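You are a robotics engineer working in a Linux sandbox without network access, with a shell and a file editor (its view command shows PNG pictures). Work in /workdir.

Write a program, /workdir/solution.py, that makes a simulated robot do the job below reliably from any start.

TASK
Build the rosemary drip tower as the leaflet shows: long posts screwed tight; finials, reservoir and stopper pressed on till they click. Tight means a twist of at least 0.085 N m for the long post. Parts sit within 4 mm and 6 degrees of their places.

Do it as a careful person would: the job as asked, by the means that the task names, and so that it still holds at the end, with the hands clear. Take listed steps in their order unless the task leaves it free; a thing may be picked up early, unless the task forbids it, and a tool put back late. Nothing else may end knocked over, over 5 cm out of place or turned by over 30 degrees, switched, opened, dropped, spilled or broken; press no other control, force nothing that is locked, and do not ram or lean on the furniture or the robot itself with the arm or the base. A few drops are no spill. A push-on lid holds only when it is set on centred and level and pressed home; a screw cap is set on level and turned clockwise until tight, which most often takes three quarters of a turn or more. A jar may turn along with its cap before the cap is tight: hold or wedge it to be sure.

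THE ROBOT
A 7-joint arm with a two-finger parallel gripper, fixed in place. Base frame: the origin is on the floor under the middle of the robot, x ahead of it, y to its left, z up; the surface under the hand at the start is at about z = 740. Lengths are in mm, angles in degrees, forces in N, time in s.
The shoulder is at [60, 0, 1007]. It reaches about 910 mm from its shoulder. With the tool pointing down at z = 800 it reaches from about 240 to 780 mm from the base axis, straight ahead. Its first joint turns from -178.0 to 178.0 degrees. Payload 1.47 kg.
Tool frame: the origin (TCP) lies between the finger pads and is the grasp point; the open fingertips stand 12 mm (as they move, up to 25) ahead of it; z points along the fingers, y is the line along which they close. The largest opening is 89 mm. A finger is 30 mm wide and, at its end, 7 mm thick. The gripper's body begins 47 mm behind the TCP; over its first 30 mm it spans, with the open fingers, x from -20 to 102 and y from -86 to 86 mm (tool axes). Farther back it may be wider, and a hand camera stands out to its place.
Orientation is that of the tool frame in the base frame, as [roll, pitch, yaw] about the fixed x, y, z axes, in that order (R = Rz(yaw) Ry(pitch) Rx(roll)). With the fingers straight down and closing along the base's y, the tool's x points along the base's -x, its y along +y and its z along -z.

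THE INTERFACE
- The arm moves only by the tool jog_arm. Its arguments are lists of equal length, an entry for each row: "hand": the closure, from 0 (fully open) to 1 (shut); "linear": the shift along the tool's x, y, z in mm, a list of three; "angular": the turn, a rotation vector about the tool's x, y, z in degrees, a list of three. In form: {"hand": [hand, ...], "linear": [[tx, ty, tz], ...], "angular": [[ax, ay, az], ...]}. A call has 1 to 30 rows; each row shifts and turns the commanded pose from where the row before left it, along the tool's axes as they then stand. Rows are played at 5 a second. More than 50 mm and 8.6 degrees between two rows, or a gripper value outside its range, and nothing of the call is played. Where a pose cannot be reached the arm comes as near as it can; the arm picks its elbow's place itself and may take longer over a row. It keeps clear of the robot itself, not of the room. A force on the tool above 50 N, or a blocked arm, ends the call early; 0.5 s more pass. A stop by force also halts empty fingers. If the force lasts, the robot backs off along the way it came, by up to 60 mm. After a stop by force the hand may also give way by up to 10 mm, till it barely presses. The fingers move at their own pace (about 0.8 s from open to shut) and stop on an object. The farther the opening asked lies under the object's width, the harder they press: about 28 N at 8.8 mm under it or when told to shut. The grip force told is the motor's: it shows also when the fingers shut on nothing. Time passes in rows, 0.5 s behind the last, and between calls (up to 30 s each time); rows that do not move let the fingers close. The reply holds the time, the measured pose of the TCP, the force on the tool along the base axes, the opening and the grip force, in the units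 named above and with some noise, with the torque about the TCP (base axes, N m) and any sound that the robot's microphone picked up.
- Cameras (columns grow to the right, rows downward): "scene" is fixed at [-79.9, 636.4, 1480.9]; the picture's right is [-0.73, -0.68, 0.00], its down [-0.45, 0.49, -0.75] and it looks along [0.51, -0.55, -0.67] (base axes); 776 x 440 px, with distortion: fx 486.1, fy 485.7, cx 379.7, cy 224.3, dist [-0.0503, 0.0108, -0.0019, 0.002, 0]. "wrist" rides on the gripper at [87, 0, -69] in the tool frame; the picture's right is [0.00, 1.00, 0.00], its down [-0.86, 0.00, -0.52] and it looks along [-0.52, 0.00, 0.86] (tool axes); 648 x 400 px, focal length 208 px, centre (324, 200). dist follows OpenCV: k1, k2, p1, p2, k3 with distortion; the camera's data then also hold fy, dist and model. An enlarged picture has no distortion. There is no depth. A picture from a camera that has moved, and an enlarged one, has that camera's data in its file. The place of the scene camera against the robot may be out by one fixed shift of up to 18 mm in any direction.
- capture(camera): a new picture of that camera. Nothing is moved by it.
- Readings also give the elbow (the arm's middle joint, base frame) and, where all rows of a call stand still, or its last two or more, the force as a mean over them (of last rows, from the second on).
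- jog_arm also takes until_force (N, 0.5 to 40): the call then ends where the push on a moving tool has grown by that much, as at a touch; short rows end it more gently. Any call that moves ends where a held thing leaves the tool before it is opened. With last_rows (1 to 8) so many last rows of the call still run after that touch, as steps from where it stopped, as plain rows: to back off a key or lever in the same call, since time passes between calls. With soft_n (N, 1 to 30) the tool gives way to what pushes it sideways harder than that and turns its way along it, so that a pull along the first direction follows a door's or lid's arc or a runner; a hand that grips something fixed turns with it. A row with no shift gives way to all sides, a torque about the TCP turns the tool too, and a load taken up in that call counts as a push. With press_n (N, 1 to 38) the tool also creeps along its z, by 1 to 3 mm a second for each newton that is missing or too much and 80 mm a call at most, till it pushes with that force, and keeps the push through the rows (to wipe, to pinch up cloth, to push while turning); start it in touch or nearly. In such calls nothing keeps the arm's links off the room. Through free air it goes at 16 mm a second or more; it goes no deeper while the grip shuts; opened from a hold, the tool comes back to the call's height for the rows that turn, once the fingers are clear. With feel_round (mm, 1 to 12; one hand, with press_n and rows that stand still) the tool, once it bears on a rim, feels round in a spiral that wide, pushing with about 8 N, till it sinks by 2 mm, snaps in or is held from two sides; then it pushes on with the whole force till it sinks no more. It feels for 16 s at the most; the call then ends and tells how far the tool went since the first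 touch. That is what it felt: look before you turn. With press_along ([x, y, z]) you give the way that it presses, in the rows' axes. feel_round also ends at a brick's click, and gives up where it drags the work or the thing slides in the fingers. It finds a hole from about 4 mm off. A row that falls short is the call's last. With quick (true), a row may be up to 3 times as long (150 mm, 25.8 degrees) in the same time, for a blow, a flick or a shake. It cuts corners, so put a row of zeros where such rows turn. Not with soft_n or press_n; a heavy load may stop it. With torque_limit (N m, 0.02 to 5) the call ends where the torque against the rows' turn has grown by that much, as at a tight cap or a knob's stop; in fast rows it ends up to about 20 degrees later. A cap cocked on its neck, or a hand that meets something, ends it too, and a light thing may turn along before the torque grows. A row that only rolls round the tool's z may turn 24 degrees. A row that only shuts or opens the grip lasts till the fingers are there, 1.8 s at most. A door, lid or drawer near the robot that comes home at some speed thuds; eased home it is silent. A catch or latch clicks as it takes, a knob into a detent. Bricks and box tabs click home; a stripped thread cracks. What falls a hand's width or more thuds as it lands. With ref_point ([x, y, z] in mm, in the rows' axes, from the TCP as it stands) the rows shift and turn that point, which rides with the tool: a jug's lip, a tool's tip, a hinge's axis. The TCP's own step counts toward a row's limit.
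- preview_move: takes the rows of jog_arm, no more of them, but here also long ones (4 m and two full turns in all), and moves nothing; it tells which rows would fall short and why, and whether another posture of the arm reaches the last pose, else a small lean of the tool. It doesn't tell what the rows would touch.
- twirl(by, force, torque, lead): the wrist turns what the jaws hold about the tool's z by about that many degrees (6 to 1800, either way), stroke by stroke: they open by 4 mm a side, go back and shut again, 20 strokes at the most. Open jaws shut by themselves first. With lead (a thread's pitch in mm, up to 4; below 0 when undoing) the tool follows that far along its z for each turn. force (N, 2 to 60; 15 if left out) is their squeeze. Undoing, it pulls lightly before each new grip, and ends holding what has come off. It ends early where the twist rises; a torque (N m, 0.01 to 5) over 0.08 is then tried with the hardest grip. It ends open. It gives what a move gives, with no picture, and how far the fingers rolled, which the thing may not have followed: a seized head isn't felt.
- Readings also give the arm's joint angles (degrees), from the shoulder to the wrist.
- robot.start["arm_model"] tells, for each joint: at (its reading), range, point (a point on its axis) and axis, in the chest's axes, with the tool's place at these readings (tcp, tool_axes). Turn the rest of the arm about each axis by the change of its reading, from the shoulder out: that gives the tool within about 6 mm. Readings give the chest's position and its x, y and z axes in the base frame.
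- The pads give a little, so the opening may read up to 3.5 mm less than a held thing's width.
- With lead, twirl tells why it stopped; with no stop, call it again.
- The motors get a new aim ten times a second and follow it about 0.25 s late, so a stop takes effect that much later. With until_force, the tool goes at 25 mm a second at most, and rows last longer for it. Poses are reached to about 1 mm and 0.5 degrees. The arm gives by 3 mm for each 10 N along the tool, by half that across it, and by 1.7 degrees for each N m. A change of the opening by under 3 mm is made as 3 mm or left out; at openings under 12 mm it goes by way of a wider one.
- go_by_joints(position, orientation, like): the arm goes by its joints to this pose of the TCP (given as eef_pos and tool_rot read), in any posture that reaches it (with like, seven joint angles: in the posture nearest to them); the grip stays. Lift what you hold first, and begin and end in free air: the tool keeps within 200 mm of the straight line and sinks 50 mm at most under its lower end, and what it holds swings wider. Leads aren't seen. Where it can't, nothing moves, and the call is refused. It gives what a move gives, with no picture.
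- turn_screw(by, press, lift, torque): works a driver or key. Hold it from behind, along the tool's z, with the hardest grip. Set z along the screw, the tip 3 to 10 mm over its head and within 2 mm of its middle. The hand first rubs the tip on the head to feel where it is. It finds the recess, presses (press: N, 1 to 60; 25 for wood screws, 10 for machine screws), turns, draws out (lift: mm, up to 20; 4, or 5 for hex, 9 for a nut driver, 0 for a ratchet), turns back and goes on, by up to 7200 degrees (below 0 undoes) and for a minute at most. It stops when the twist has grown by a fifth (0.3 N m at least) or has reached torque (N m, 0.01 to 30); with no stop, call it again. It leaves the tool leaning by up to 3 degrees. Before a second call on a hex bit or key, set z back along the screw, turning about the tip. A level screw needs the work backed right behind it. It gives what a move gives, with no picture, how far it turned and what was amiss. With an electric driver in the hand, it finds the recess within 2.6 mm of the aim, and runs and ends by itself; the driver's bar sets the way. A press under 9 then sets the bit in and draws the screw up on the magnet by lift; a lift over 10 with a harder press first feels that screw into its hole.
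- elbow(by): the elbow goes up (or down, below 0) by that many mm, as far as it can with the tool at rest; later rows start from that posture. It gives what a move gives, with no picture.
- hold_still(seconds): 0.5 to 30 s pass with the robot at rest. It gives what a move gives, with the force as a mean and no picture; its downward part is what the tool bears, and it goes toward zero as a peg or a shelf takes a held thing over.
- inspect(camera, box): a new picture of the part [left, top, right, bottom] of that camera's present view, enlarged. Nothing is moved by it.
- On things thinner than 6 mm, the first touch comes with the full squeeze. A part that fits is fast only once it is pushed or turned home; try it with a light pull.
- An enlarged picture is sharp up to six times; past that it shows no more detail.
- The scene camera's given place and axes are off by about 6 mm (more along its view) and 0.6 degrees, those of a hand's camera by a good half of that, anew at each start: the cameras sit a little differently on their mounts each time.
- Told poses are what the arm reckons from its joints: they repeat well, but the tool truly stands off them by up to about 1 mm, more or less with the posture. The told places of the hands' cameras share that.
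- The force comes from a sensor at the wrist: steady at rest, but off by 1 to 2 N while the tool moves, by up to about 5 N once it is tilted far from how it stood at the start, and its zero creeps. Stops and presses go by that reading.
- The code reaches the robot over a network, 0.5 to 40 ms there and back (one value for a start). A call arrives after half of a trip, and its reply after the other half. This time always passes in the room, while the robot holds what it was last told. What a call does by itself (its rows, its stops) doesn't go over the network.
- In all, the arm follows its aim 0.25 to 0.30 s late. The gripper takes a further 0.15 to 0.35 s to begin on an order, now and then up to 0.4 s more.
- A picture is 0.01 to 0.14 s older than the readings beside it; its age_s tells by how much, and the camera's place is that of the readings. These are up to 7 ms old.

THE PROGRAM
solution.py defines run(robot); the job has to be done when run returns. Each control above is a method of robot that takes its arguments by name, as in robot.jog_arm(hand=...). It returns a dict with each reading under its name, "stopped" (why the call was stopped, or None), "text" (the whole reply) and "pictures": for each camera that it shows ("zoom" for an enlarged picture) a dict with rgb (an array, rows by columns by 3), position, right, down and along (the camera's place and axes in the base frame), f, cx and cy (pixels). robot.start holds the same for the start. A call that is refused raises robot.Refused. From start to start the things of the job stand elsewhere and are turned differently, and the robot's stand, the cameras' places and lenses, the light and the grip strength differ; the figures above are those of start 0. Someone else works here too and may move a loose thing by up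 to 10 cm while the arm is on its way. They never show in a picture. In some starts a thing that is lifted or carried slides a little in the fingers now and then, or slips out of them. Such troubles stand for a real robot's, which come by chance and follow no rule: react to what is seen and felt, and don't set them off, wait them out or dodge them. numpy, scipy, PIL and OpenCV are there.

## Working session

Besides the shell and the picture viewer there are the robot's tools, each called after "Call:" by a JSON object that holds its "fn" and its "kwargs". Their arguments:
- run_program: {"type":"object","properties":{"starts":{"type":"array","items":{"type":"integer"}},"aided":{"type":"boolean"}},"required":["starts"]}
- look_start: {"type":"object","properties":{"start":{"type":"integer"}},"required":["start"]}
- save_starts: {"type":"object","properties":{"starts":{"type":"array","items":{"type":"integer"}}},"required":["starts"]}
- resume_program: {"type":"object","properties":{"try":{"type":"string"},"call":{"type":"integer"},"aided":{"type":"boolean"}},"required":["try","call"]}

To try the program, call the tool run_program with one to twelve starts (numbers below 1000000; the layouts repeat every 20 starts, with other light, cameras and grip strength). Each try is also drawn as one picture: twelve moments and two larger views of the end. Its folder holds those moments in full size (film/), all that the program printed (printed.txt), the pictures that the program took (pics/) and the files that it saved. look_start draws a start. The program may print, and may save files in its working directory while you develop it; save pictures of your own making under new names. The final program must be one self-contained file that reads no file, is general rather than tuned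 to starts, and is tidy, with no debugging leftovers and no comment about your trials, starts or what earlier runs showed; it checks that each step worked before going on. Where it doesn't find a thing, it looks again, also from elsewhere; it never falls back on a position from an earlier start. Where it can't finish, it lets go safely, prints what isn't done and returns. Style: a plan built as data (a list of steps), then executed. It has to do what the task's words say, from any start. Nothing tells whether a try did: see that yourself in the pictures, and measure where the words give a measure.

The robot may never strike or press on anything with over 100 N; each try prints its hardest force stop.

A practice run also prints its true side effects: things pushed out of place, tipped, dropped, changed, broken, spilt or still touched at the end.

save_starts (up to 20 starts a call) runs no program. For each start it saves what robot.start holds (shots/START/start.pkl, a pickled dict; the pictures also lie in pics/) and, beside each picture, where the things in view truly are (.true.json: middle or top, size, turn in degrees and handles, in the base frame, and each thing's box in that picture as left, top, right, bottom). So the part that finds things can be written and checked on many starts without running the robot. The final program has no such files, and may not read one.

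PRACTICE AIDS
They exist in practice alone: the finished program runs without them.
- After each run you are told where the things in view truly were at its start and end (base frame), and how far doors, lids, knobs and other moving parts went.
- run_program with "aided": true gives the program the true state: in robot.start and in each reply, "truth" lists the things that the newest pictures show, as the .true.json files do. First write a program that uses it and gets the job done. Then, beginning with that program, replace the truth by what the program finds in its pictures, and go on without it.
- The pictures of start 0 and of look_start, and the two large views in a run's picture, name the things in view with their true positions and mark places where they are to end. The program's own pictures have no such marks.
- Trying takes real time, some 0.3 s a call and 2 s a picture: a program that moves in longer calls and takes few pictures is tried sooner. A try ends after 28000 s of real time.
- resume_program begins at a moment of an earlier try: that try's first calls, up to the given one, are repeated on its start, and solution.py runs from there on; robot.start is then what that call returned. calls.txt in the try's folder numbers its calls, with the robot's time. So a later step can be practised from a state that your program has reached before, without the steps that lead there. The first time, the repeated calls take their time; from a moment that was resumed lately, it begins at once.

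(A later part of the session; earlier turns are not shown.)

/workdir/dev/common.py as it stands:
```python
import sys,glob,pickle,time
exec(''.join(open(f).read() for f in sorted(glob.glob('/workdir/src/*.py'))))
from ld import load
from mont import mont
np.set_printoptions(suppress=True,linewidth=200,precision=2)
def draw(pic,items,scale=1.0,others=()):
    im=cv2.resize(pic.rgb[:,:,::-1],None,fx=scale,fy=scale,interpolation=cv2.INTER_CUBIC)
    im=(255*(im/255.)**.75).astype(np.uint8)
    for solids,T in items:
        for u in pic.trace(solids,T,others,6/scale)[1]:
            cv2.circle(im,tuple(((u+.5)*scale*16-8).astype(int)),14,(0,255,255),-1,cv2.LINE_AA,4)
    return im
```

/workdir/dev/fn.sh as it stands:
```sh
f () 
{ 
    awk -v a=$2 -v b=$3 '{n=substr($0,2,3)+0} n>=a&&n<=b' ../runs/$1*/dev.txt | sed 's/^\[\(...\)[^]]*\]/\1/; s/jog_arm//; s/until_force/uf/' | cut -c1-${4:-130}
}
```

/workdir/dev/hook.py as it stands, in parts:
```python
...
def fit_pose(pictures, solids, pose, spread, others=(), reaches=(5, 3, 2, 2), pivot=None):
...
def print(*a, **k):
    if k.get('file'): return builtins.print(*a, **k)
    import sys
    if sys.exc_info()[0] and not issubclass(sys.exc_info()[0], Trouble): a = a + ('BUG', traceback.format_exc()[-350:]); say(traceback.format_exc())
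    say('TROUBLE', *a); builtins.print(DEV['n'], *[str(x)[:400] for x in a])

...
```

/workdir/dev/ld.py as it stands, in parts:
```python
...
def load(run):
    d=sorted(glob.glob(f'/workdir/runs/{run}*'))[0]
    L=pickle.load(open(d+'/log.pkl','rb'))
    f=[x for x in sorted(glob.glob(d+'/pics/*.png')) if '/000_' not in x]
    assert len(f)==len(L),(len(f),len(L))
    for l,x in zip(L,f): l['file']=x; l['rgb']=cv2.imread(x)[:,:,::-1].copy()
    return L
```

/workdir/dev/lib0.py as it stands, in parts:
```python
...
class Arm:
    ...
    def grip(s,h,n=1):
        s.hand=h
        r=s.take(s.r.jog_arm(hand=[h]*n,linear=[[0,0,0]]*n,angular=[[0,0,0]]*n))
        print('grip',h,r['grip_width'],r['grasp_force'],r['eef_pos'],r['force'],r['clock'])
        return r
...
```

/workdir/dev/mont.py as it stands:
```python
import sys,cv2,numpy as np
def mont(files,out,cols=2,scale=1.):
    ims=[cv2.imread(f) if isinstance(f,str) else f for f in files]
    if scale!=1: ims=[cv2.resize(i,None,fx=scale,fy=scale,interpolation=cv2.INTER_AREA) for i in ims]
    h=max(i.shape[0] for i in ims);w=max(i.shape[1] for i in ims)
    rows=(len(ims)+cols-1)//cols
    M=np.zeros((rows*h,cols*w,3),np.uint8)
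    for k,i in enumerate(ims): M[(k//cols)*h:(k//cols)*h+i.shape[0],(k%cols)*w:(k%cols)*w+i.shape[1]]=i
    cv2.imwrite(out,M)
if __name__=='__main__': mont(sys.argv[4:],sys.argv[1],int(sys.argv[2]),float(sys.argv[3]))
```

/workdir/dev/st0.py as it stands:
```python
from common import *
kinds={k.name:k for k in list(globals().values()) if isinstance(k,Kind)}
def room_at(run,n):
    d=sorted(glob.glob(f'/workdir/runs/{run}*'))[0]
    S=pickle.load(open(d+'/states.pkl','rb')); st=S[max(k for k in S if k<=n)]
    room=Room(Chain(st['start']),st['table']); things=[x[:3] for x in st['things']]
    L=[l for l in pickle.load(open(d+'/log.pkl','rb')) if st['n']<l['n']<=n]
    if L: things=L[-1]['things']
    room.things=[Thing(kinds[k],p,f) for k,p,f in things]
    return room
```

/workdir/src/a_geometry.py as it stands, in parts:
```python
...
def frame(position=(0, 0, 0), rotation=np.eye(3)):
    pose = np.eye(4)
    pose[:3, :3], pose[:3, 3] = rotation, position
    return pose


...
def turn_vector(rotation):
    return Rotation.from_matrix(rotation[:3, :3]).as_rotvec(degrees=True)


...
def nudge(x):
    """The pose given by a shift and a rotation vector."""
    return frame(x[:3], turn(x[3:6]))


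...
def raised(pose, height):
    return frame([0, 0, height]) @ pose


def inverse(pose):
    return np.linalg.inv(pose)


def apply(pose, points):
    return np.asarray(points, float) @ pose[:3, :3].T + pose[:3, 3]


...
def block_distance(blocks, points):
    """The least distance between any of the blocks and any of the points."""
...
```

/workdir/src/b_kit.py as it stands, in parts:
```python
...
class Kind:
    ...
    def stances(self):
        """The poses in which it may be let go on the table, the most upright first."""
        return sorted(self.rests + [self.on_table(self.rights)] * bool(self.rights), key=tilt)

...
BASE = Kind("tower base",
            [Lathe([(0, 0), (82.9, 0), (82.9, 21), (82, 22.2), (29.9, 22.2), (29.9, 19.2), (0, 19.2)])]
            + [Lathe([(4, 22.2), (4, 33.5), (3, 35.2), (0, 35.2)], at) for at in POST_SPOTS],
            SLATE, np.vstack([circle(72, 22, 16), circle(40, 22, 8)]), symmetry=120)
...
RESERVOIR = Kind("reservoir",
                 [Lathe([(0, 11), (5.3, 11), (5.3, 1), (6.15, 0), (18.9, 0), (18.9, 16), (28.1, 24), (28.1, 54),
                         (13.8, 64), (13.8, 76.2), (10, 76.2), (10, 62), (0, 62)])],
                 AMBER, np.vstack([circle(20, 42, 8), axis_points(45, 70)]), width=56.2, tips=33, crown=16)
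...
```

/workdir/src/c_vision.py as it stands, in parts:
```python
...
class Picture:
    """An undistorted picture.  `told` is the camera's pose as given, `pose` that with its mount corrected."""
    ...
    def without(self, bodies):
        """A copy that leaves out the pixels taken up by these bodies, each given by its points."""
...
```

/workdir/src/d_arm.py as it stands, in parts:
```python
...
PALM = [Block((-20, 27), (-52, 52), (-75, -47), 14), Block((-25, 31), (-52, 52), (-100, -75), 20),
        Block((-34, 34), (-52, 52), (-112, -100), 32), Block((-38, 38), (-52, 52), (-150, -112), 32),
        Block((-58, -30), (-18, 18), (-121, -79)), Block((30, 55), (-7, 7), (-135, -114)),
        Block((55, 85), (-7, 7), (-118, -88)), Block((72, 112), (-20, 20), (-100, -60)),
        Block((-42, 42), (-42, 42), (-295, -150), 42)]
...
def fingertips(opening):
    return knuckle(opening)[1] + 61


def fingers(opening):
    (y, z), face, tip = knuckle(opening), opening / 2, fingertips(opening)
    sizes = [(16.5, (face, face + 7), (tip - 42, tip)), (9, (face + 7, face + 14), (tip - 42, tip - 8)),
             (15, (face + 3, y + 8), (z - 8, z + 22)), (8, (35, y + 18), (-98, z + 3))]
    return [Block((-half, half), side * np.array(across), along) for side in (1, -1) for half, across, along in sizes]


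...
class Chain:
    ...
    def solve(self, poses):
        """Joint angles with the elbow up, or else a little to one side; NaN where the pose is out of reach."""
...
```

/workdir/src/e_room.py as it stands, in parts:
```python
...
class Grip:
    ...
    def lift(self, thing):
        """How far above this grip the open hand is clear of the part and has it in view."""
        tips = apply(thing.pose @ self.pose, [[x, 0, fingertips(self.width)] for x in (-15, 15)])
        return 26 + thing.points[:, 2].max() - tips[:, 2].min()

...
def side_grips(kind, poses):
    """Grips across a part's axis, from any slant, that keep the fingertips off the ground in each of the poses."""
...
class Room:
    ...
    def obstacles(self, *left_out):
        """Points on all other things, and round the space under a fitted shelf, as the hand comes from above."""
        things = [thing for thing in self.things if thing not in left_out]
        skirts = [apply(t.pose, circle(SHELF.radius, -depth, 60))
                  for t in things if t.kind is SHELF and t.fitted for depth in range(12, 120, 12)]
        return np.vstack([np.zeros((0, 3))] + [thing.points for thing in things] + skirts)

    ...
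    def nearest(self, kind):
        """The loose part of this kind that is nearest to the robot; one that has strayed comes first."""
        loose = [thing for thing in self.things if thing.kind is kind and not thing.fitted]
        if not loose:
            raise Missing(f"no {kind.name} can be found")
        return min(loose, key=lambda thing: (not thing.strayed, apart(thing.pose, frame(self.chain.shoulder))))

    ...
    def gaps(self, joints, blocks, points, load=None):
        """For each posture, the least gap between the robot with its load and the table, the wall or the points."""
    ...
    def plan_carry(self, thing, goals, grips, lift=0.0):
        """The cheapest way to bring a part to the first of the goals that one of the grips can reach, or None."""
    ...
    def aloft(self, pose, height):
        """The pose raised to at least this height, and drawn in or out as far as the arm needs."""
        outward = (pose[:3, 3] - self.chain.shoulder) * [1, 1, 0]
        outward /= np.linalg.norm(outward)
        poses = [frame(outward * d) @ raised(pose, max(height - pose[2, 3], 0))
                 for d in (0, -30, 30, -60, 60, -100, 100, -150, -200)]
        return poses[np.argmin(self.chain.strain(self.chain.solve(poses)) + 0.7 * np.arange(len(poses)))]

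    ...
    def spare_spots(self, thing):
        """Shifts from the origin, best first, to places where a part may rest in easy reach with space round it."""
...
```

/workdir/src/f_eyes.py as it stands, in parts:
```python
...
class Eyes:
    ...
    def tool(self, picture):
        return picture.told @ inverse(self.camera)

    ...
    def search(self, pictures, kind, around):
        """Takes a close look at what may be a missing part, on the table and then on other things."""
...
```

```bash
cd /workdir/dev; source fn.sh; python3 brief.py 027_start11 | grep reservoir | cut -c1-1200;  f 027_start11 486 520 130 | grep -v "  fit " | sed 's/  */ /g; s/stopped in row.*changed.*/STOP/' | head -50; python3 brief.py 027_start12 | grep "cup:" | cut -c1-600; python3 brief.py 027_start27 | grep "upper shelf:" | cut -c1-900
```

```text
564 reservoir: c17.2/75 !496 reservoir: there is no clear way for the arm! c29.2/75 !498 reservoir: there is no clear way for the arm! c41.2/75 !500 reservoir: there is no clear way for the arm! c53.2/75 !502 reservoir: there is no clear way for the arm! c65.2/75 !504 reservoir: there is no clear way for the arm! c77.2/75 !506 reservoir: there is no clear way for the arm! c89.2/75 P.75 H.54 H.70 s21.1 c0.0/0 P.76 H.79 T.72 s1.6 T.69 locate_seated.82 locate_seated.85 s1.9 snap24 T.69 locate_seated.84 locate_seated.87
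486 go_by_joints 0 [350.2, 394.1, 1045.5] F [0.2, -0.7, -1.2] w 23.6 [ 32 2 22 102 -1 76 -4]
489 1 [350.3, 393.0, 1043.0] F [0.3, -0.6, -1.0] w 23.6 
490 8 {'uf': 6.0} [350.6, 392.9, 1005.5] F [0.2, -0.6, -1.2] w 23.6 
491 22 {'uf': 6.0} [351.1, 392.8, 990.6] F [-0.1, -0.7, 0.2] w 23.6 STOP
491 short -0.1
492 1 [351.1, 392.8, 990.6] F [0.0, -0.6, -0.1] w 23.6 
493 1 [350.7, 392.5, 990.6] F [0.2, -0.3, -0.2] w 34.8 
494 4 [350.6, 392.7, 1045.3] F [0.3, -0.5, -0.2] w 34.8 
495 === STATE drip valve
495 plan reservoir ('cost 17.2 lean 75', array([-8.63, -2.31, 47.61]), 'tilt 90->0')
496 1 [350.5, 392.8, 1045.3] F [0.3, -0.5, -0.3] w 70.8 
496 TROUBLE reservoir: there is no clear way for the arm
497 2 [350.5, 392.8, 1045.2] F [0.3, -0.5, -0.2] w 70.8 
498 2 {'uf': 25} [350.3, 392.6, 1066.0] F [0.2, -0.4, -0.3] w 70.8 
498 plan reservoir ('cost 29.2 lean 75', array([-8.63, -2.31, 47.61]), 'tilt 90->0')
498 TROUBLE reservoir: there is no clear way for the arm
499 2 [350.2, 392.5, 1065.8] F [0.2, -0.3, -0.2] w 70.8 
500 2 {'uf': 25} [350.1, 392.1, 1086.2] F [0.3, -0.4, -0.3] w 70.8 
500 plan reservoir ('cost 41.2 lean 75', array([-8.63, -2.31, 47.61]), 'tilt 90->0')
500 TROUBLE reservoir: there is no clear way for the arm
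501 2 [350.0, 392.0, 1086.0] F [0.1, -0.3, -0.3] w 70.8 
502 2 {'uf': 25} [350.0, 392.2, 1105.4] F [0.2, -0.3, -0.2] w 70.8 
502 plan reservoir ('cost 53.2 lean 75', array([-8.63, -2.31, 47.61]), 'tilt 90->0')
502 TROUBLE reservoir: there is no clear way for the arm
503 2 [350.1, 392.2, 1105.3] F [0.3, -0.4, -0.3] w 70.8 
504 2 {'uf': 25} [350.2, 392.1, 1125.4] F [0.4, -0.3, -0.2] w 70.8 
504 plan reservoir ('cost 65.2 lean 75', array([-8.63, -2.31, 47.61]), 'tilt 90->0')
504 TROUBLE reservoir: there is no clear way for the arm
505 2 [350.3, 392.0, 1125.4] F [0.2, -0.4, -0.3] w 70.8 
506 2 {'uf': 25} [349.9, 392.5, 1145.6] F [0.2, -0.4, -0.1] w 70.8 
506 plan reservoir ('cost 77.2 lean 75', array([-8.63, -2.31, 47.61]), 'tilt 90->0')
506 TROUBLE reservoir: there is no clear way for the arm
507 2 [349.9, 392.5, 1145.6] F [0.3, -0.3, -0.2] w 70.8 
508 2 {'uf': 25} [349.7, 392.5, 1165.7] F [0.2, -0.5, -0.3] w 70.8 
508 plan reservoir ('cost 89.2 lean 75', array([-8.63, -2.31, 47.61]), 'tilt 90->0')
509 go_by_joints 0 [479.9, 459.6, 875.9] F [0.2, -0.3, -0.2] w 70.8 [ 52 55 2 48 -13 95 -78]
510 go_by_joints 0 [480.2, 459.3, 847.5] F [0.1, -0.3, -0.1] w 70.8 [ 51 56 2 52 -13 90 -77]
512 1 [480.7, 458.2, 830.3] F [0.2, -0.5, -0.5] w 70.8 
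513 11 {'uf': 8} [481.9, 458.3, 777.3] F [0.2, -0.3, 0.0] w 70.8 
514 1 [481.8, 458.4, 777.4] F [0.1, -0.1, 0.0] w 55.6 
515 5 [481.2, 458.3, 846.0] F [0.0, -0.3, -1.7] w 55.6 
517 go_by_joints 0 [346.3, 311.1, 1236.3] F [-0.1, 0.1, -1.8] w 55.6 [ 53 22 4 41 -16 135 -85]
518 go_by_joints 0 [392.5, 283.8, 1181.6] F [0.0, -0.3, -0.5] w 55.6 [ 24 27 4 48 26 135 -93]
519 go_by_joints 0 [489.5, 194.3, 1235.5] F [0.6, -0.2, -0.7] w 55.6 [ -4 33 3 55 69 135 -102]
520 go_by_joints 0 [516.4, 207.0, 861.8] F [0.9, -0.2, -0.7] w 55.6 [ 1 53 1 76 48 110 -143]
356 infusion cup: c0.2/0 P.90 H.94 T.82 s30.0 s29.2 s28.9 s28.8 s31.6 s30.7 s30.3 s31.2 s30.4 s29.4 s28.3 s28.1 !311 infusion cup: the infusion cup doesn't go in! H.31 !314 LOAD [ -9.7  -0.3  -1.7   0.3 -12.1   0.1]! H.94 s20.6 c0.2/0 P.96 H.92 T.63 s30.0 s29.5 s-0.1 T.77 locate_seated.93
574 upper shelf: c2.4/17 P.89 H.42 fit_turn.44 T.83 s22.4 s22.3 s16.4 s15.8 s15.7 s16.4 s16.1 s16.0 s15.9 s16.2 s16.1 s15.7 !402 upper shelf: the ring shelf doesn't go in! H.23 !405 LOAD [ 0.  0.  0. -0.  0.  0.]! H.22 !408 LOAD [ 0.  0.  0. -0.  0.  0.]! s25.5 c0.1/0 P.86 H.85 fit_turn.85 !430 LOAD [-0.4  0.3  0.  -0.  -0.  -3. ]! T.77 H.85 fit_turn.85 !433 LOAD [-0.4  0.3  0.  -0.  -0.  -4.2]! T.75 s20.4 s20.2 s20.3 s20.3 s20.3 s20.2 s20.2 s20.1 s20.3 s20.3 s20.0 s20.2 !535 upper shelf: the ring shelf doesn't go in! H.85 fit_turn.85 !538 LOAD [ 0.  -0.  -0.3  0.2 -0.1  9.2]! H.86 fit_turn.86 !541 LOAD [-0.  -0.   0.   0.1  0.1 -7.6]! s20.3 c0.2/0 P.86 H.83 fit_turn.86 !563 LOAD [-1.2  0.1 -0.1  0.   0.1  7.5]! T.87 H.83 fit_turn.87 !566 LOAD [-1.2  0.1 -0.1  0.   0.   7.7]! T.86 s0.2 T.79 locate_seated.89
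```

```bash
cd /workdir/dev; source fn.sh; f 027_start27 300 335 140 | sed 's/  */ /g; s/stopped in row.*changed.*/STOP/' | head -50; cat show.py
```

```text
300 go_by_joints 0 [774.4, 145.9, 929.5] F [-0.5, -0.3, -0.7] w 61.2 [ 8 46 2 60 11 61 -44]
301 go_by_joints 0 [803.8, 151.8, 804.4] F [-0.5, -0.4, -0.3] w 61.6 [ 8 63 3 52 11 53 -45]
302 fit fit_loose found 0.89 shift [0.2 0.25 1.24] turn [0. 0. 0.24]
303 1 [803.2, 151.3, 789.7] F [-0.4, -0.4, -0.7] w 61.2 
304 4 {'uf': 8} [804.2, 149.6, 769.4] F [-0.6, -0.4, -0.3] w 61.2 
305 1 [804.9, 150.2, 771.4] F [0.4, 0.1, 2.3] w 43.2 
306 3 [804.4, 150.3, 803.8] F [-0.5, -0.3, -1.5] w 42.8 
307 go_by_joints 0 [774.6, 144.0, 975.7] F [0.0, -0.2, -1.3] w 42.8 [ 7 47 3 52 9 69 -42]
308 go_by_joints 0 [463.9, 419.1, 1020.0] F [-0.4, -0.3, -1.3] w 42.8 [ 44 8 2 104 -1 51 2]
309 fit fit found 0.42 shift [-0.86 -1.24 0.66] turn [ 0.26 -0.47 -0.03]
309 fit fit found 0.44 shift [-0.12 -0.18 -0.3 ] turn [-0.32 0.39 -0.01]
309 fit fit found 0.43 shift [0.19 0.12 0.17] turn [ 0.46 -0.38 0. ]
309 fit fit found 0.33 shift [-0.15 -0.11 -0.35] turn [-0.27 0.36 -0.03]
309 fit fit found 0.43 shift [0.19 0.12 0.17] turn [ 0.46 -0.38 0. ]
309 fit fit_turn found 0.44 shift [ 0.01 -0.03 0. ] turn [ 0. 0. -0.14]
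310 fit locate_tower found 0.83 shift [0.77 0. 0.01] turn [ 0. 0. -0.3]
311 1 [465.2, 421.0, 1016.6] F [-0.1, -0.6, -1.3] w 42.8 
312 4 {'uf': 6.0} [464.4, 420.1, 1001.6] F [-0.3, -0.4, -1.4] w 42.8 
313 29 {'uf': 6.0} [465.3, 420.9, 999.9] F [-0.7, -0.4, -0.1] w 42.8 STOP
313 short 22.4
314 3 [465.4, 421.0, 1000.0] F [-0.4, -0.3, 3.2] w 42.8 
315 2 [465.2, 420.9, 999.5] F [-0.6, -0.2, 6.4] w 42.8 
316 2 [464.9, 421.2, 999.3] F [-0.4, -0.5, 7.4] w 42.8 
317 2 [465.9, 420.9, 999.3] F [-1.0, -0.4, 8.9] w 42.8 
318 2 [465.8, 421.4, 999.3] F [-1.1, -0.7, 10.0] w 42.8 
319 2 [465.5, 421.2, 998.9] F [-0.6, -0.2, 11.6] w 42.8 
320 4 [464.7, 420.7, 1000.1] F [-0.5, 0.0, 0.8] w 42.8 
321 3 [465.8, 420.5, 1005.2] F [-0.5, -0.4, -1.5] w 42.8 
322 1 {'uf': 6.0} [465.9, 420.6, 1001.7] F [-0.5, -0.4, -1.4] w 42.8 
323 29 {'uf': 6.0} [466.0, 420.8, 999.8] F [-0.5, -0.1, -0.3] w 42.8 STOP
323 short 22.3
324 3 [466.1, 420.9, 999.7] F [-0.6, 0.0, 3.1] w 42.8 
325 2 [466.3, 421.3, 999.8] F [-0.8, -0.9, 6.9] w 42.8 
326 2 [466.1, 421.3, 999.8] F [-0.4, -1.2, 7.8] w 42.8 
327 2 [466.0, 420.8, 999.7] F [-0.5, 0.2, 9.0] w 42.8 
328 2 [465.8, 420.9, 999.7] F [0.3, 0.2, 10.6] w 42.8 
329 2 [466.1, 421.1, 999.7] F [-0.7, -0.1, 11.8] w 42.8 
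330 5 [465.4, 420.2, 1000.3] F [-0.3, -0.3, -0.4] w 42.8 
331 3 [464.4, 421.7, 1006.0] F [-0.6, -0.3, -1.5] w 42.8 
332 1 {'uf': 6.0} [464.6, 421.5, 1001.5] F [-0.3, -0.2, -0.8] w 42.8 
333 29 {'uf': 6.0} [464.5, 421.2, 993.9] F [-1.1, -0.7, -0.1] w 42.4 STOP
333 short 16.4
334 3 [464.4, 421.4, 993.9] F [-1.6, -1.5, 3.9] w 42.0 
335 2 [464.4, 421.5, 993.9] F [-2.3, -2.0, 6.2] w 42.0 
# show.py RUN scale cols n n n ... -> /tmp/a.png  (overlays of fits)
import sys,glob,pickle,cv2,numpy as np
from mont import mont
d=glob.glob(f'/workdir/runs/{sys.argv[1]}*')[0]
L=pickle.load(open(d+'/log.pkl','rb'))
F=[x for x in sorted(glob.glob(d+'/pics/*.png')) if '/000_' not in x][-len(L):]
out=[]; want=[int(a) for a in sys.argv[4:]]
for l,f in zip(L,F):
    if l['n'] in want or not want:
        im=cv2.imread(f); im=(255*(im/255.)**.8).astype(np.uint8)
        for k,uv in enumerate((l.get('fits',[])[:1]+l.get('fits',[])[1:][-2:])):
            for u in uv: cv2.circle(im,tuple((u*16).astype(int)),20,[(0,255,255),(255,0,255),(0,255,0)][k],-1,cv2.LINE_AA,4)
        cv2.putText(im,str(l['n']),(5,25),0,.9,(0,0,255),2); out.append(im)
mont(out,'/tmp/a.png',int(sys.argv[3]),float(sys.argv[2]))
```

```bash
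cd /workdir/dev; python3 show.py 027_start27 0.8 2 302 309 422 430; python3 -c "
from PIL import Image; print(Image.open('/tmp/a.png').size)"
```

```text
(1036, 640)
```

View /tmp/a.png

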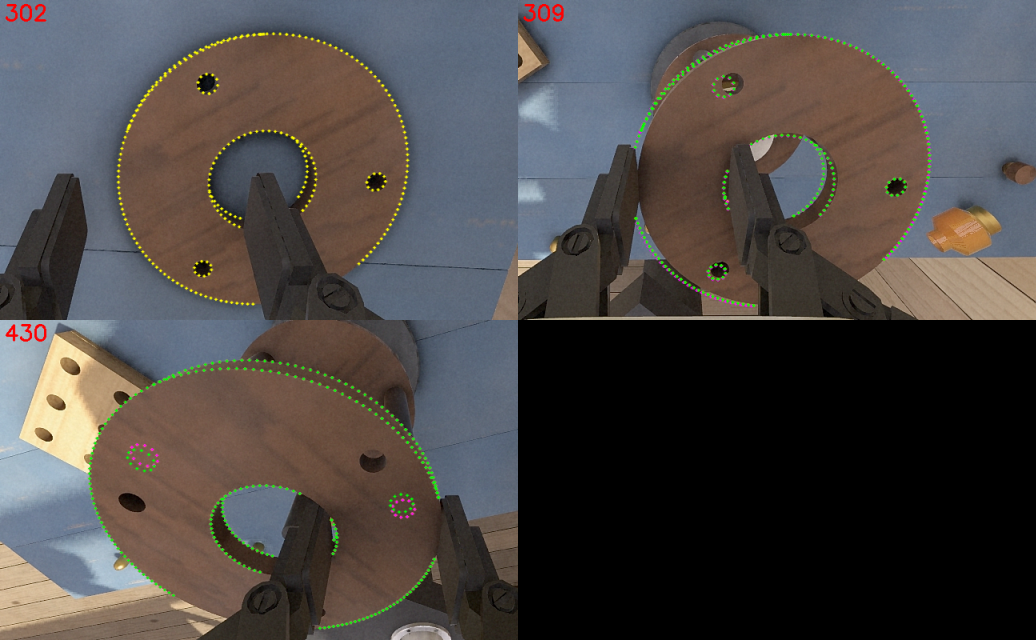

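```bash
cd /workdir/dev; cat ../src/c_vision.py | sed -n 1,235p; cat ld.py
```

```text
# ---------------------------------------------------------------- pictures

ORIENTATIONS = 12
SEEN = 0.4              # the share of a shape's edges that a picture has to show where it is expected
CLEARLY_SEEN = 0.52     # and where it may be any way round


class Picture:
    """An undistorted picture.  `told` is the camera's pose as given, `pose` that with its mount corrected."""

    def __init__(self, data, mount=np.eye(4)):
        axes = Rotation.from_matrix(np.c_[data["right"], data["down"], data["along"]]).as_matrix()
        self.told = frame(data["position"], axes)
        self.pose = self.told @ mount
        self.rgb = np.asarray(data["rgb"])
        self.f, self.centre = data["f"], np.array([data["cx"], data["cy"]]) - 0.5
        self.size = np.array(self.rgb.shape[1::-1])
        self.open = np.pad(np.ones(self.size[::-1] - 6, np.uint8), 3)

    def without(self, bodies):
        """A copy that leaves out the pixels taken up by these bodies, each given by its points."""
        other = copy(self)
        other.open = self.open.copy()
        for points in bodies:
            outline = cv2.convexHull(self.pixels(apply(inverse(self.pose), points)).astype(np.int32))
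            cv2.fillConvexPoly(other.open, outline, 0)
        return other

    def coarse(self, point, grain):
        """A smaller copy in which a pixel at the point is about this wide."""
        shrink = max(1, round(grain * self.f / np.linalg.norm(point - self.pose[:3, 3])))
        width, height = self.size // shrink
        rgb = cv2.resize(self.rgb[:height * shrink, :width * shrink], (width, height), interpolation=cv2.INTER_AREA)
        (right, down, along, position), (cx, cy) = self.pose[:3].T, (self.centre + 0.5) / shrink
        return Picture(dict(rgb=rgb, position=position, right=right, down=down, along=along,
                            f=self.f / shrink, cx=cx, cy=cy))

    @cached_property
    def tone(self):
        return cv2.GaussianBlur(np.sqrt(self.rgb.astype(np.float32) + 4), (0, 0), 0.8)

    @cached_property
    def colour(self):
        """Blueness, greenness and lightness against the table, which is the bluest thing in view."""
        r, g, b = np.moveaxis(np.log(cv2.blur(self.rgb.astype(np.float32), (3, 3)) + 6), 2, 0)
        colour = np.dstack([b - r, g - (r + b) / 2, (r + g + b) / 3])
        some = colour[::4, ::4].reshape(-1, 3)
        return colour - np.median(some[some[:, 0] > np.percentile(some[:, 0], 92) - 0.15], axis=0)

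    @cached_property
    def response(self):
        """How clear an edge each pixel shows, for each of the orientations."""
        gx, gy = (cv2.Sobel(self.tone, cv2.CV_32F, *d) / 8 for d in ((1, 0), (0, 1)))
        xx, xy, yy = (cv2.GaussianBlur((a * b).sum(2), (0, 0), 0.7) for a, b in ((gx, gx), (gx, gy), (gy, gy)))
        floor = 0.012 + 4 * np.median(xx + yy)
        maps = []
        for a in np.arange(ORIENTATIONS) * np.pi / ORIENTATIONS:
            across = xx * np.cos(a) ** 2 + xy * np.sin(2 * a) + yy * np.sin(a) ** 2
            maps.append((255 * np.maximum(across, 0) / (across + 4 * (xx + yy - across) + floor)).astype(np.uint8))
        return np.array(maps)

    def pixels(self, points):
        """Where points of the camera's frame show."""
        return self.centre + self.f * points[..., :2] / np.maximum(points[..., 2:], 1)

    def lookup(self, points):
        """Columns and rows of points of the base frame, and which of them are in view."""
        uv = self.pixels(apply(inverse(self.pose), points))
        column, row = np.moveaxis(np.clip(uv + 0.5, 0, self.size - 1).astype(int), -1, 0)
        return column, row, self.open[row, column] > 0

    def takes_in(self, point, margin):
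        local = apply(inverse(self.pose), point)
        return (np.abs(self.pixels(local) - self.size / 2) < self.size / 2 + self.f * margin / max(local[2], 1)).all()

    def trace(self, solids, pose, others=(), spacing=5.0):
        """The visible edge points of a shape, their pixels and normals, and the share that is in view."""
        to_camera = inverse(self.pose) @ pose
        eye = inverse(to_camera)[:3, 3]
        edges = [solid.edges(eye, spacing * max(to_camera[2, 3], 60) / self.f) for solid in solids]
        points, tangents = (np.vstack(part) for part in zip(*edges))
        keep = ~np.any([solid.hides(points, eye) for solid in solids], axis=0)
        points, tangents = points[keep], tangents[keep]
        uv = self.pixels(apply(to_camera, points))
        keep = self.lookup(apply(pose, points))[2]
        for other_solids, other_pose in others:
            relative = inverse(other_pose) @ pose
            for solid in other_solids:
                keep[keep] = ~solid.hides(apply(relative, points[keep]), apply(relative, eye))
        d = self.pixels(apply(to_camera, points[keep] + 0.05 * tangents[keep])) - uv[keep]
        normals = d[:, ::-1] * [1, -1] / (np.linalg.norm(d, axis=1, keepdims=True) + 1e-9)
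        return points[keep], uv[keep], normals, keep.sum() / max(len(keep), 1)

    def nearest_edges(self, uv, normals, reach):
        """The offset along each normal of the likeliest edge, and its strength from 0 to 1."""
        if not len(uv):
            return np.zeros(0), np.zeros(0)
        s = np.arange(-reach - 1.5, reach + 1.6, 0.5)
        lines = [uv[:, None] + s[:, None] * normals[:, None] + k * normals[:, None, ::-1] * [1, -1] for k in (-2, 0, 2)]
        tone = sum(cv2.remap(self.tone, line.astype(np.float32), None, cv2.INTER_LINEAR,
                             borderMode=cv2.BORDER_REPLICATE) for line in lines) / 3
        slope = np.linalg.norm(tone[:, 2:] - tone[:, :-2], axis=2)
        before, here, after = slope[:, :-2], slope[:, 1:-1], slope[:, 2:]
        strength = here ** 2 / (here ** 2 + 0.25 ** 2) * (here > before) * (here >= after)
        best = np.arange(len(uv)), (strength * np.exp(-0.5 * (s[2:-2] / reach) ** 2)).argmax(1)
        fine = (before - after)[best] / np.minimum((before - 2 * here + after)[best], -1e-6)
        return s[best[1] + 2] + 0.25 * np.clip(fine, -1, 1), strength[best]


def score_of(item):
    """Sorts pairs of a score and a find with the best first."""
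    return -item[0]


def colour_match(pictures, kind, pose, shifts):
    """How well the part's colour shows, from 0 to 1, with the part moved by each of the shifts."""
    points = apply(pose, kind.patch) + shifts[:, None]
    total, weight = np.zeros(len(shifts)), 0.3
    for picture in pictures:
        column, row, seen = picture.lookup(points)
        off = (((picture.colour[row, column] - kind.colour[0]) / kind.colour[1]) ** 2).sum(-1)
        tinted = picture.colour[row, column, 0] < -0.12
        total = total + (seen * tinted / (1 + (off / 4) ** 2)).mean(1)
        weight = weight + seen.mean(1)
    return total / weight


def edge_match(pictures, solids, pose, shifts, others=()):
    """How well the shape's edges show, from 0 to 1, with the shape moved by each of the shifts."""
    total, weight = np.zeros(len(shifts)), 0.15
    for picture in pictures:
        points, _, normals, share = picture.trace(solids, pose, others, spacing=4.0)
        if share < 0.1:
            continue
        some = slice(None, None, len(points) // 150 + 1)
        column, row, seen = picture.lookup(apply(pose, points[some]) + shifts[:, None])
        bins = np.round(np.arctan2(normals[some, 1], normals[some, 0]) * ORIENTATIONS / np.pi).astype(int)
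        total += share * (picture.response[bins % ORIENTATIONS, row, column] * seen).mean(1) / 255
        weight = weight + share * seen.mean(1)
    return total / weight


def best_shift(pictures, kind, pose, shifts, others=()):
    """The best score by edges and colour among the shifts of a part, and its pose there."""
    pictures = [p for p in pictures if p.takes_in(pose[:3, 3], 70)]
    scores = edge_match(pictures, kind.solids[:1], pose, shifts, others)
    scores *= np.sqrt(colour_match(pictures, kind, pose, shifts))
    return scores.max(), frame(shifts[scores.argmax()]) @ pose


def fit_edges(layout, spread, reaches=(5, 3, 2, 2)):
    """Fits the unknowns x, which start at zero with the given spread, to the edges in pictures.

    layout(x) lists (picture, camera pose, solids, their pose, what may hide them).
    Returns x and the share of the model's edges that were found.
    """
    spread = np.array(spread, float)
    free = np.flatnonzero(spread)
    x, found = np.zeros(len(spread)), 0.0
    for reach in reaches:
        matches, strengths = [], []
        for picture, camera, solids, pose, others in layout(x):
            picture.pose = camera
            points, uv, normals, _ = picture.trace(solids, pose, others)
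            offsets, strength = picture.nearest_edges(uv, normals, reach)
            matches.append((points, normals, (uv * normals).sum(1) + offsets))
            strengths.append(strength)
        strength = np.concatenate(strengths)
        if len(strength) < 12:
            return x, 0.0

        def misses(at):
            return np.concatenate([(picture.pixels(apply(inverse(camera) @ pose, points)) * normals).sum(1) - goal
                                   for (picture, camera, _, pose, _), (points, normals, goal)
                                   in zip(layout(at), matches)])

        start = misses(x)
        slopes = np.stack([(misses(x + 1e-3 * np.eye(len(x))[i]) - start) / 1e-3 for i in free], 1)
        step = np.zeros(len(free))
        for scale in (1, 1, 0.5, 0.3, 0.25, 0.25):
            weights = strength / (1 + ((start + slopes @ step) / (reach * scale)) ** 2) ** 2 / 4
            step = np.linalg.solve(slopes.T @ (weights[:, None] * slopes) + np.diag(spread[free] ** -2),
                                   -slopes.T @ (weights * start) - x[free] / spread[free] ** 2)
        x[free] += step
        found = (strength * (np.abs(start + slopes @ step) < 1.2)).mean()
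    return x, found


def fit_pose(pictures, solids, pose, spread, others=(), reaches=(5, 3, 2, 2), pivot=None):
    """Refines a pose; the spread is that of its shift and turn in the pivot's frame (level, if none is given)."""
    pivot = frame(pose[:3, 3]) if pivot is None else pivot

    def moved(x):
        return pivot @ nudge(x) @ inverse(pivot) @ pose

    x, found = fit_edges(lambda x: [(p, p.pose, solids, moved(x), others) for p in pictures], spread, reaches)
    return moved(x), found


def best_turn(pictures, kind, pose, span=60):
    """Turns a base or shelf about its axis, by no more than the span, till its studs or holes match."""
    turns = [pose @ spin(a) for a in np.arange(-span, span + 1, 1.0)]
    return max(turns, key=lambda p: edge_match(pictures, kind.solids[1:], p, np.zeros((1, 3)))[0])


def likeliest(pictures, solids, poses, shifts, count):
    """The few of the poses, each moved by its best shift, at which a shape's edges show best."""
    scores = np.array([edge_match(pictures, solids, pose, shifts) for pose in poses])
    return [frame(shifts[scores[k].argmax()]) @ poses[k] for k in np.argsort(-scores.max(1))[:count]]


def tinted_places(pictures, places):
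    """The places above which something other than the table shows."""
    points = places[:, None] + np.vstack([circle(r, TABLE_TOP + h, 3) for r, h in ((3, 10), (18, 12), (10, 35))])
    tinted, views = 0, 0.1
    for picture in pictures:
        column, row, seen = picture.lookup(points)
        tinted, views = tinted + (seen * (picture.colour[row, column, 0] < -0.12)).sum(1), views + seen.sum(1)
    return places[tinted / views > 0.15]


def candidates(pictures, kind, rests, places):
    """Scores and poses, best first, at which a part in one of these resting poses may be."""
    found = []
    for rest in rests:
        colours = colour_match(pictures, kind, rest, places)
        for _ in range(20 if lies(rest) else 55):
            if colours.max(initial=0) > 0.25:
                place = places[colours.argmax()]
                found.append(best_shift(pictures, kind, frame(place) @ rest, grid(14, 2.0)))
                colours[np.abs(places - place).max(1) < 15] = 0
    found = sorted(found, key=score_of)[:12]
    return sorted((best_shift(pictures, kind, pose, grid(3, 0.75)) for _, pose in found), key=score_of)


import pickle,glob,cv2,numpy as np,json
def load(run):
    d=sorted(glob.glob(f'/workdir/runs/{run}*'))[0]
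    L=pickle.load(open(d+'/log.pkl','rb'))
    f=[x for x in sorted(glob.glob(d+'/pics/*.png')) if '/000_' not in x]
    assert len(f)==len(L),(len(f),len(L))
    for l,x in zip(L,f): l['file']=x; l['rgb']=cv2.imread(x)[:,:,::-1].copy()
    return L
```

```bash
cd /workdir/dev; cat > t31.py <<'E'
from common import *
kinds={k.name:k for k in list(globals().values()) if isinstance(k,Kind)}
from scipy.optimize import minimize
def pic(run,n):
    d=sorted(glob.glob(f'/workdir/runs/{run}*'))[0]
    L=pickle.load(open(d+'/log.pkl','rb')); F=[x for x in sorted(glob.glob(d+'/pics/*.png')) if '/000_' not in x][-len(L):]
    l,f=[(l,f) for l,f in zip(L,F) if l['n']==n][0]
    l['rgb']=cv2.imread(f)[:,:,::-1].copy()
    p=Picture(l,l['mount']); return p.without(apply(l['tool'],b.corners) for b in fingers(l['w'])),l
if __name__=='__main__':
  for run,n in (('027_start27',309),('026_start18',int(sys.argv[1]))):
    p,l=pic(run,n); kind=kinds[l['load'][0]]; tool=l['tool']; exp=tool@l['load'][1]; pads=tool@frame([0,0,fingertips(47)-6])
    res=[]
    rng=np.random.default_rng(0)
    for k in range(40):
        x=rng.normal(size=6)*[2,1,2,2,2,2]; g=pads@nudge(x)@inverse(pads)@exp
        T,f=fit_pose([p],kind.solids,g,[3,3,3,3,3,3],(),(12,8,5,3,2,2),pads)
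        D=inverse(pads)@T@inverse(exp)@pads
        res.append((f,D[:3,3],turn_vector(D)))
    for r in sorted(res,key=score_of)[:3]: print(run,'%.2f'%r[0],r[1],r[2])
    print(l['load'][1][:3,3],l['w'])
E
source fn.sh; f 026_start18 383 400 100 | grep "fit fit f" | head -1; python3 t31.py $(f 026_start18 383 400 100 | grep "fit fit f" | head -1 | cut -c1-3)
```

```text
393    fit fit found 0.42 shift [ 0.06 -1.37  0.29] turn [ 0.96 -0.3  -0.05]
027_start27 0.96 [-0.62  3.52  1.53] [-0.11 -1.14  1.99]
027_start27 0.96 [-0.62  3.52  1.51] [-0.1  -1.13  1.99]
027_start27 0.96 [-0.62  3.51  1.57] [-0.14 -1.16  2.  ]
[-8.91 43.73 29.03] 42.8
026_start18 0.93 [-0.89  3.63  0.84] [ 0.6  -0.86  1.01]
026_start18 0.93 [-0.89  3.64  0.84] [ 0.61 -0.88  1.  ]
026_start18 0.93 [-0.94  3.63  0.85] [ 0.61 -0.89  0.94]
[-9.69 43.91 29.49] 42.8
```

```bash
cd /workdir/dev; source fn.sh; n=$(grep -n "STATE lower shelf" ../runs/027_start12/dev.txt | cut -d[ -f2 | cut -c1-3); f 027_start12 $((n+12)) 312 140 | grep -v "fit " | sed 's/  */ /g; s/stopped in row.*changed.*/STOP/; s/ w 49.1//; s/{.uf.: 6.0}/uf/' | head -90
```

```text
217 1 [337.7, 509.6, 977.6] F [-0.2, 0.0, -0.7] w 48.4 
218 6 uf [337.5, 509.3, 948.2] F [-0.5, -0.2, -0.8] w 48.4 
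219 30 uf [337.5, 509.7, 940.6] F [-0.5, 0.1, 0.2] w 48.4 STOP
219 short 30.0
220 3 [337.6, 509.5, 940.5] F [-0.7, -0.7, 4.5] w 48.4 
221 2 [337.6, 509.8, 940.5] F [-1.3, -1.6, 7.5] w 48.4 
222 2 [337.7, 509.9, 940.4] F [-0.7, -1.1, 9.4] w 48.4 
223 2 [338.3, 510.5, 939.9] F [0.6, -0.3, 9.9] w 48.4 
224 2 [338.2, 510.7, 939.9] F [1.5, 1.0, 11.0] w 48.4 
225 2 [338.6, 510.3, 939.7] F [1.4, 2.3, 12.6] w 48.4 
226 4 [338.4, 509.6, 940.0] F [0.4, 1.4, 0.5] w 48.4 
227 3 [338.1, 509.1, 945.4] F [-0.6, -0.3, -1.0] w 48.4 
228 28 uf [338.4, 509.7, 939.8] F [-0.8, -0.2, 0.6] w 48.4 STOP
228 short 29.2
229 3 [338.6, 509.8, 939.7] F [-1.2, -1.4, 4.7] w 48.4 
230 2 [338.5, 509.6, 939.8] F [-1.4, -1.4, 8.4] w 48.4 
231 2 [338.6, 509.8, 939.6] F [-0.9, -1.2, 9.1] w 48.4 
232 2 [338.8, 510.1, 939.5] F [-0.2, -0.4, 11.1] w 48.4 
233 2 [338.9, 510.0, 939.4] F [0.0, 0.2, 12.1] w 48.4 
234 4 [338.6, 509.7, 939.5] F [0.5, 1.2, 0.0] w 48.4 
235 3 [337.4, 509.5, 944.8] F [-0.6, -0.2, -0.8] w 48.4 
236 28 uf [338.8, 510.1, 939.5] F [0.3, -0.1, 0.6] w 48.4 STOP
236 short 28.9
237 3 [338.5, 510.1, 939.5] F [1.7, -0.6, 4.3] w 48.4 
238 2 [338.9, 510.4, 939.3] F [0.6, -2.8, 9.0] w 48.4 
239 2 [338.4, 510.1, 939.5] F [2.0, 0.6, 0.4] w 48.4 
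240 3 [337.8, 508.9, 945.2] F [-0.5, -0.2, -0.9] w 48.4 
241 28 uf [339.0, 509.8, 939.4] F [-0.1, 0.0, 0.5] w 48.4 STOP
241 short 28.8
242 3 [338.9, 509.8, 939.4] F [1.1, 1.1, 3.9] w 48.4 
243 2 [339.2, 510.0, 939.3] F [0.3, -0.2, 8.3] w 48.4 
244 2 [339.3, 510.1, 939.3] F [0.1, -0.6, 9.8] w 48.4 
245 2 [338.8, 509.7, 939.4] F [0.1, -0.2, 11.2] w 48.4 
246 2 [339.7, 510.5, 938.7] F [0.8, -0.5, 12.1] w 48.4 
247 4 [338.6, 510.1, 939.3] F [2.3, 2.8, 0.6] w 48.4 
248 3 [337.3, 508.5, 945.2] F [-0.6, 0.0, -1.0] w 48.4 
249 27 uf [338.2, 508.5, 942.2] F [-0.4, 0.0, 0.4] w 48.4 STOP
249 short 31.6
250 3 [338.3, 508.7, 942.1] F [-1.0, -0.9, 4.6] w 48.4 
251 2 [338.3, 508.7, 942.0] F [-0.3, -0.2, 7.0] w 48.4 
252 2 [338.7, 509.6, 941.2] F [0.0, 0.3, 8.3] w 48.4 
253 2 [338.6, 509.4, 941.3] F [0.7, 1.8, 8.7] w 48.4 
254 2 [338.6, 509.5, 941.2] F [1.7, 3.3, 10.1] w 48.4 
255 4 [337.9, 508.5, 942.1] F [-0.6, 0.1, 0.2] w 48.4 
256 3 [338.1, 509.1, 947.9] F [-0.4, -0.1, -1.3] w 48.4 
257 29 uf [338.5, 509.8, 941.3] F [-0.2, -0.2, 0.1] w 48.4 STOP
257 short 30.7
258 3 [338.4, 509.8, 941.4] F [-0.7, -0.5, 4.5] w 48.4 
259 2 [338.6, 510.0, 941.1] F [-0.3, -0.3, 6.8] w 48.4 
260 2 [338.9, 510.3, 940.9] F [0.0, -0.2, 8.8] w 48.4 
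261 2 [339.2, 510.4, 940.8] F [0.4, 0.5, 9.9] w 48.4 
262 2 [339.5, 510.7, 940.6] F [1.4, 2.6, 10.4] w 48.4 
263 2 [339.5, 510.7, 940.6] F [2.5, 2.1, 13.1] w 48.4 
264 4 [338.2, 509.9, 941.1] F [-0.2, 0.2, 0.7] w 48.4 
265 3 [338.4, 510.1, 946.7] F [-0.6, -0.3, -1.2] w 48.4 
266 28 uf [338.6, 510.4, 940.9] F [-0.4, -0.3, 0.5] w 48.4 STOP
266 short 30.3
267 3 [338.8, 510.5, 940.8] F [-0.8, -1.3, 4.7] w 48.4 
268 2 [338.8, 510.5, 940.8] F [-0.4, -0.7, 6.7] w 48.4 
269 2 [339.0, 511.0, 940.5] F [-0.4, -0.4, 8.6] w 48.4 
270 2 [339.0, 511.1, 940.4] F [0.1, -0.3, 9.8] w 48.4 
271 2 [339.2, 511.2, 940.3] F [1.6, 2.4, 11.9] w 48.4 
272 4 [338.8, 510.5, 940.6] F [0.0, 1.2, 0.8] w 48.4 
273 3 [337.3, 509.7, 946.3] F [-0.8, -0.2, -0.8] w 48.4 
274 28 uf [338.2, 509.8, 941.8] F [0.0, -0.2, 0.5] w 48.4 STOP
274 short 31.2
275 3 [338.4, 509.8, 941.0] F [0.5, 0.0, 3.7] w 48.4 
276 2 [338.3, 509.9, 941.0] F [0.8, -0.8, 7.3] w 48.4 
277 2 [338.6, 510.3, 940.8] F [0.0, 0.0, 8.5] w 48.4 
278 2 [338.5, 510.1, 940.9] F [0.2, 0.2, 10.9] w 48.4 
279 2 [338.6, 510.3, 940.8] F [0.0, 0.2, 11.9] w 48.4 
280 4 [338.5, 509.5, 941.1] F [0.7, 1.1, 0.9] w 48.4 
281 3 [337.9, 508.9, 946.4] F [-0.7, -0.2, -1.0] w 48.4 
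282 29 uf [338.9, 509.7, 941.0] F [-0.5, 0.1, 0.8] w 48.4 STOP
282 short 30.4
283 3 [338.9, 509.2, 941.1] F [-1.1, -0.1, 4.7] w 48.4 
284 2 [339.1, 509.8, 940.9] F [-1.4, -0.4, 7.3] w 48.4 
285 2 [339.4, 509.8, 940.9] F [-1.3, -0.3, 10.1] w 48.4 
286 2 [339.0, 509.9, 940.8] F [-0.6, 0.4, 10.4] w 48.4 
287 2 [339.3, 510.2, 940.7] F [-0.7, 1.0, 13.0] w 48.4 
288 4 [339.2, 508.9, 940.9] F [-0.9, 2.2, 0.5] w 48.4 
289 3 [340.2, 509.6, 946.7] F [-0.8, -0.1, -0.9] w 48.4 
290 28 uf [340.0, 510.8, 940.0] F [0.1, 1.4, 0.3] w 48.4 STOP
290 short 29.4
291 3 [340.4, 510.7, 940.0] F [-1.3, 1.6, 5.6] w 48.4 
292 2 [340.3, 511.0, 939.8] F [-0.5, 1.6, 6.9] w 48.4 
293 2 [341.2, 511.9, 939.0] F [0.1, 1.6, 8.7] w 48.4 
294 2 [341.0, 511.6, 939.1] F [1.5, 2.2, 10.2] w 48.4 
295 2 [340.8, 511.4, 939.3] F [2.0, 3.2, 10.7] w 48.4 
296 4 [340.8, 511.2, 939.6] F [0.4, 4.6, -0.2] w 48.4 
```

```bash
cd /workdir/dev; cat > t32.py <<'E'
import pickle,numpy as np,re,sys,ast,glob
np.set_printoptions(precision=1,suppress=True,sign='+',floatmode='fixed')
run,a,b,depth=sys.argv[1],int(sys.argv[2]),int(sys.argv[3]),float(sys.argv[4])
T=pickle.load(open(glob.glob(f'/workdir/runs/{run}*/texts.pkl')[0],'rb'));free=None;line=''
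for n,name,kw,text in T:
    if name!='jog_arm' or not a<=n<=b: continue
    g=lambda k:np.array(ast.literal_eval(re.search(k+r': (\[.*?\])',text)[1]))
    F,M,p=g('force'),g('torque'),g('eef_pos')
    if free is None: free=F,M
    F,M=F-free[0],(M-free[1])*1000
    if 'stopped in' in text: print(line); line=f'{n} {p}:'
    if F[2]>3:
        rz=-depth; rx=(rz*F[0]-M[1])/F[2]; ry=(M[0]+rz*F[1])/F[2]
        line+=f' {F[2]:.0f}N({rx:+.0f},{ry:+.0f})'
print(line)
E
python3 t32.py 027_start12 217 312 63; echo; python3 t32.py 026_start13 274 302 63;
```

```text
219 [+337.5 +509.7 +940.6]: 5N(-9,+1) 8N(-17,-2) 10N(-19,-1) 11N(-17,+1) 12N(-19,+1) 13N(-18,+1)
228 [+338.4 +509.7 +939.8]: 5N(-3,+11) 9N(-11,+7) 10N(-16,+6) 12N(-19,+6) 13N(-19,+7)
236 [+338.8 +510.1 +939.5]: 5N(-18,+4) 10N(-21,+4)
241 [+339.0 +509.8 +939.4]: 5N(-9,+4) 9N(-6,-7) 10N(-9,-9) 12N(-17,-3) 13N(-17,+1)
249 [+338.2 +508.5 +942.2]: 5N(+2,-23) 8N(-7,-19) 9N(-5,-20) 9N(-3,-21) 11N(-2,-19)
257 [+338.5 +509.8 +941.3]: 5N(+12,-19) 8N(-0,-8) 10N(-11,-9) 11N(-11,-10) 11N(-6,-16) 14N(-15,-12)
266 [+338.6 +510.4 +940.9]: 5N(-15,+0) 7N(-19,+1) 9N(-17,-3) 10N(-20,-2) 13N(-20,-7)
274 [+338.2 +509.8 +941.8]: 4N(+6,-7) 8N(+1,-11) 9N(+5,-15) 12N(+9,-24) 13N(+8,-21)
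282 [+338.9 +509.7 +941.0]: 5N(+11,-12) 8N(+12,-21) 11N(+11,-23) 11N(+4,-18) 14N(+4,-25)
290 [+340.0 +510.8 +940.0]: 6N(+6,-27) 8N(+4,-26) 9N(-9,-18) 11N(-12,-20) 11N(-10,-22)
298 [+341.1 +511.8 +938.9]: 5N(+1,-18) 9N(-10,-18) 11N(-10,-19) 12N(-12,-19)
305 [+341.7 +511.9 +938.7]: 5N(-1,-25) 8N(-5,-23) 11N(-13,-26) 12N(-14,-24)


276 [+328.3 +361.7 +941.4]: 6N(-1,+31) 10N(+6,+26) 12N(+4,+23) 15N(+13,+17)
283 [+329.7 +361.9 +941.5]: 7N(+10,+21) 10N(+13,+16) 13N(+11,+19)
289 [+328.6 +362.4 +941.9]: 6N(-7,+21) 10N(-12,+25) 11N(-8,+20) 15N(-7,+23)
296 [+328.3 +361.4 +941.3]: 6N(-14,+16) 9N(-8,+24) 12N(-11,+17) 13N(-10,+21)
```

```bash
cd /workdir/dev; cat > t33.py <<'E'
from st0 import *
room=room_at('027_start11',495); st=pickle.load(open(glob.glob('/workdir/runs/027_start11*')[0]+'/states.pkl','rb'))[495]
th=room.nearest(RESERVOIR); print(th.middle,[t.middle for t in room.things if t.kind is BASE])
c=room.plan_carry(th,[s@RESERVOIR.stances[0] for s in room.spare_spots(th)[:4]],side_grips(RESERVOIR,[th.pose,RESERVOIR.stances[0]]))
goal=raised(th.pose@c.grip.pose,c.grip.lift(th)); print(goal[:3,3],goal[:3,2],goal[:3,0])
pts=room.obstacles(); blocks=PALM+fingers(70)
for h in range(850,1300,40):
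    a=room.aloft(goal,h); j=room.chain.solve([a])
    print(h,a[:3,3],j.round(0),room.gaps(j,blocks,pts) if not np.isnan(j).any() else '', block_distance(blocks,apply(inverse(a),pts)))
E
python3 t33.py
```

```text
[484.28 450.37 768.47] [array([350.32, 392.89, 751.24])]
[479.96 459.15 846.47] [-0.03 -0.36 -0.93] [-0.67  0.7  -0.25]
850 [479.96 459.15 850.  ] [[ 52.  56.   0.  51. -12.  91. -78.]] [8.93] 8.934162250148475
890 [459.71 437.01 890.  ] [[ 52.  44.   0.  64. -11.  89. -78.]] [0.] 0.0
930 [459.71 437.01 930.  ] [[ 52.  44.   0.  59. -11.  95. -79.]] [0.51] 0.5137079947105718
970 [459.71 437.01 970.  ] [[ 53.  45.   0.  51. -12. 102. -80.]] [2.67] 2.6650517384405497
1010 [ 439.46  414.88 1010.  ] [[ 53.  36.   0.  59. -12. 103. -80.]] [25.] 25.0
1050 [ 439.46  414.88 1050.  ] [[ 53.  39.   0.  47. -12. 112. -81.]] [25.] 25.0
1090 [ 412.46  385.37 1090.  ] [[ 53.  29.   0.  57. -12. 112. -81.]] [25.] 25.0
1130 [ 378.71  348.48 1130.  ] [[ 54.  18.   0.  66. -12. 114. -81.]] [25.] 25.0
1170 [ 378.71  348.48 1170.  ] [[ 54.  23.   0.  52. -13. 123. -83.]] [25.] 25.0
1210 [ 344.97  311.58 1210.  ] [[ 55.  14.   0.  57. -13. 127. -83.]] [25.] 25.0
1250 [ 479.96  459.15 1250.  ] [[nan nan nan nan nan nan nan]]  25.0
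1290 [ 479.96  459.15 1290.  ] [[nan nan nan nan nan nan nan]]  25.0
```

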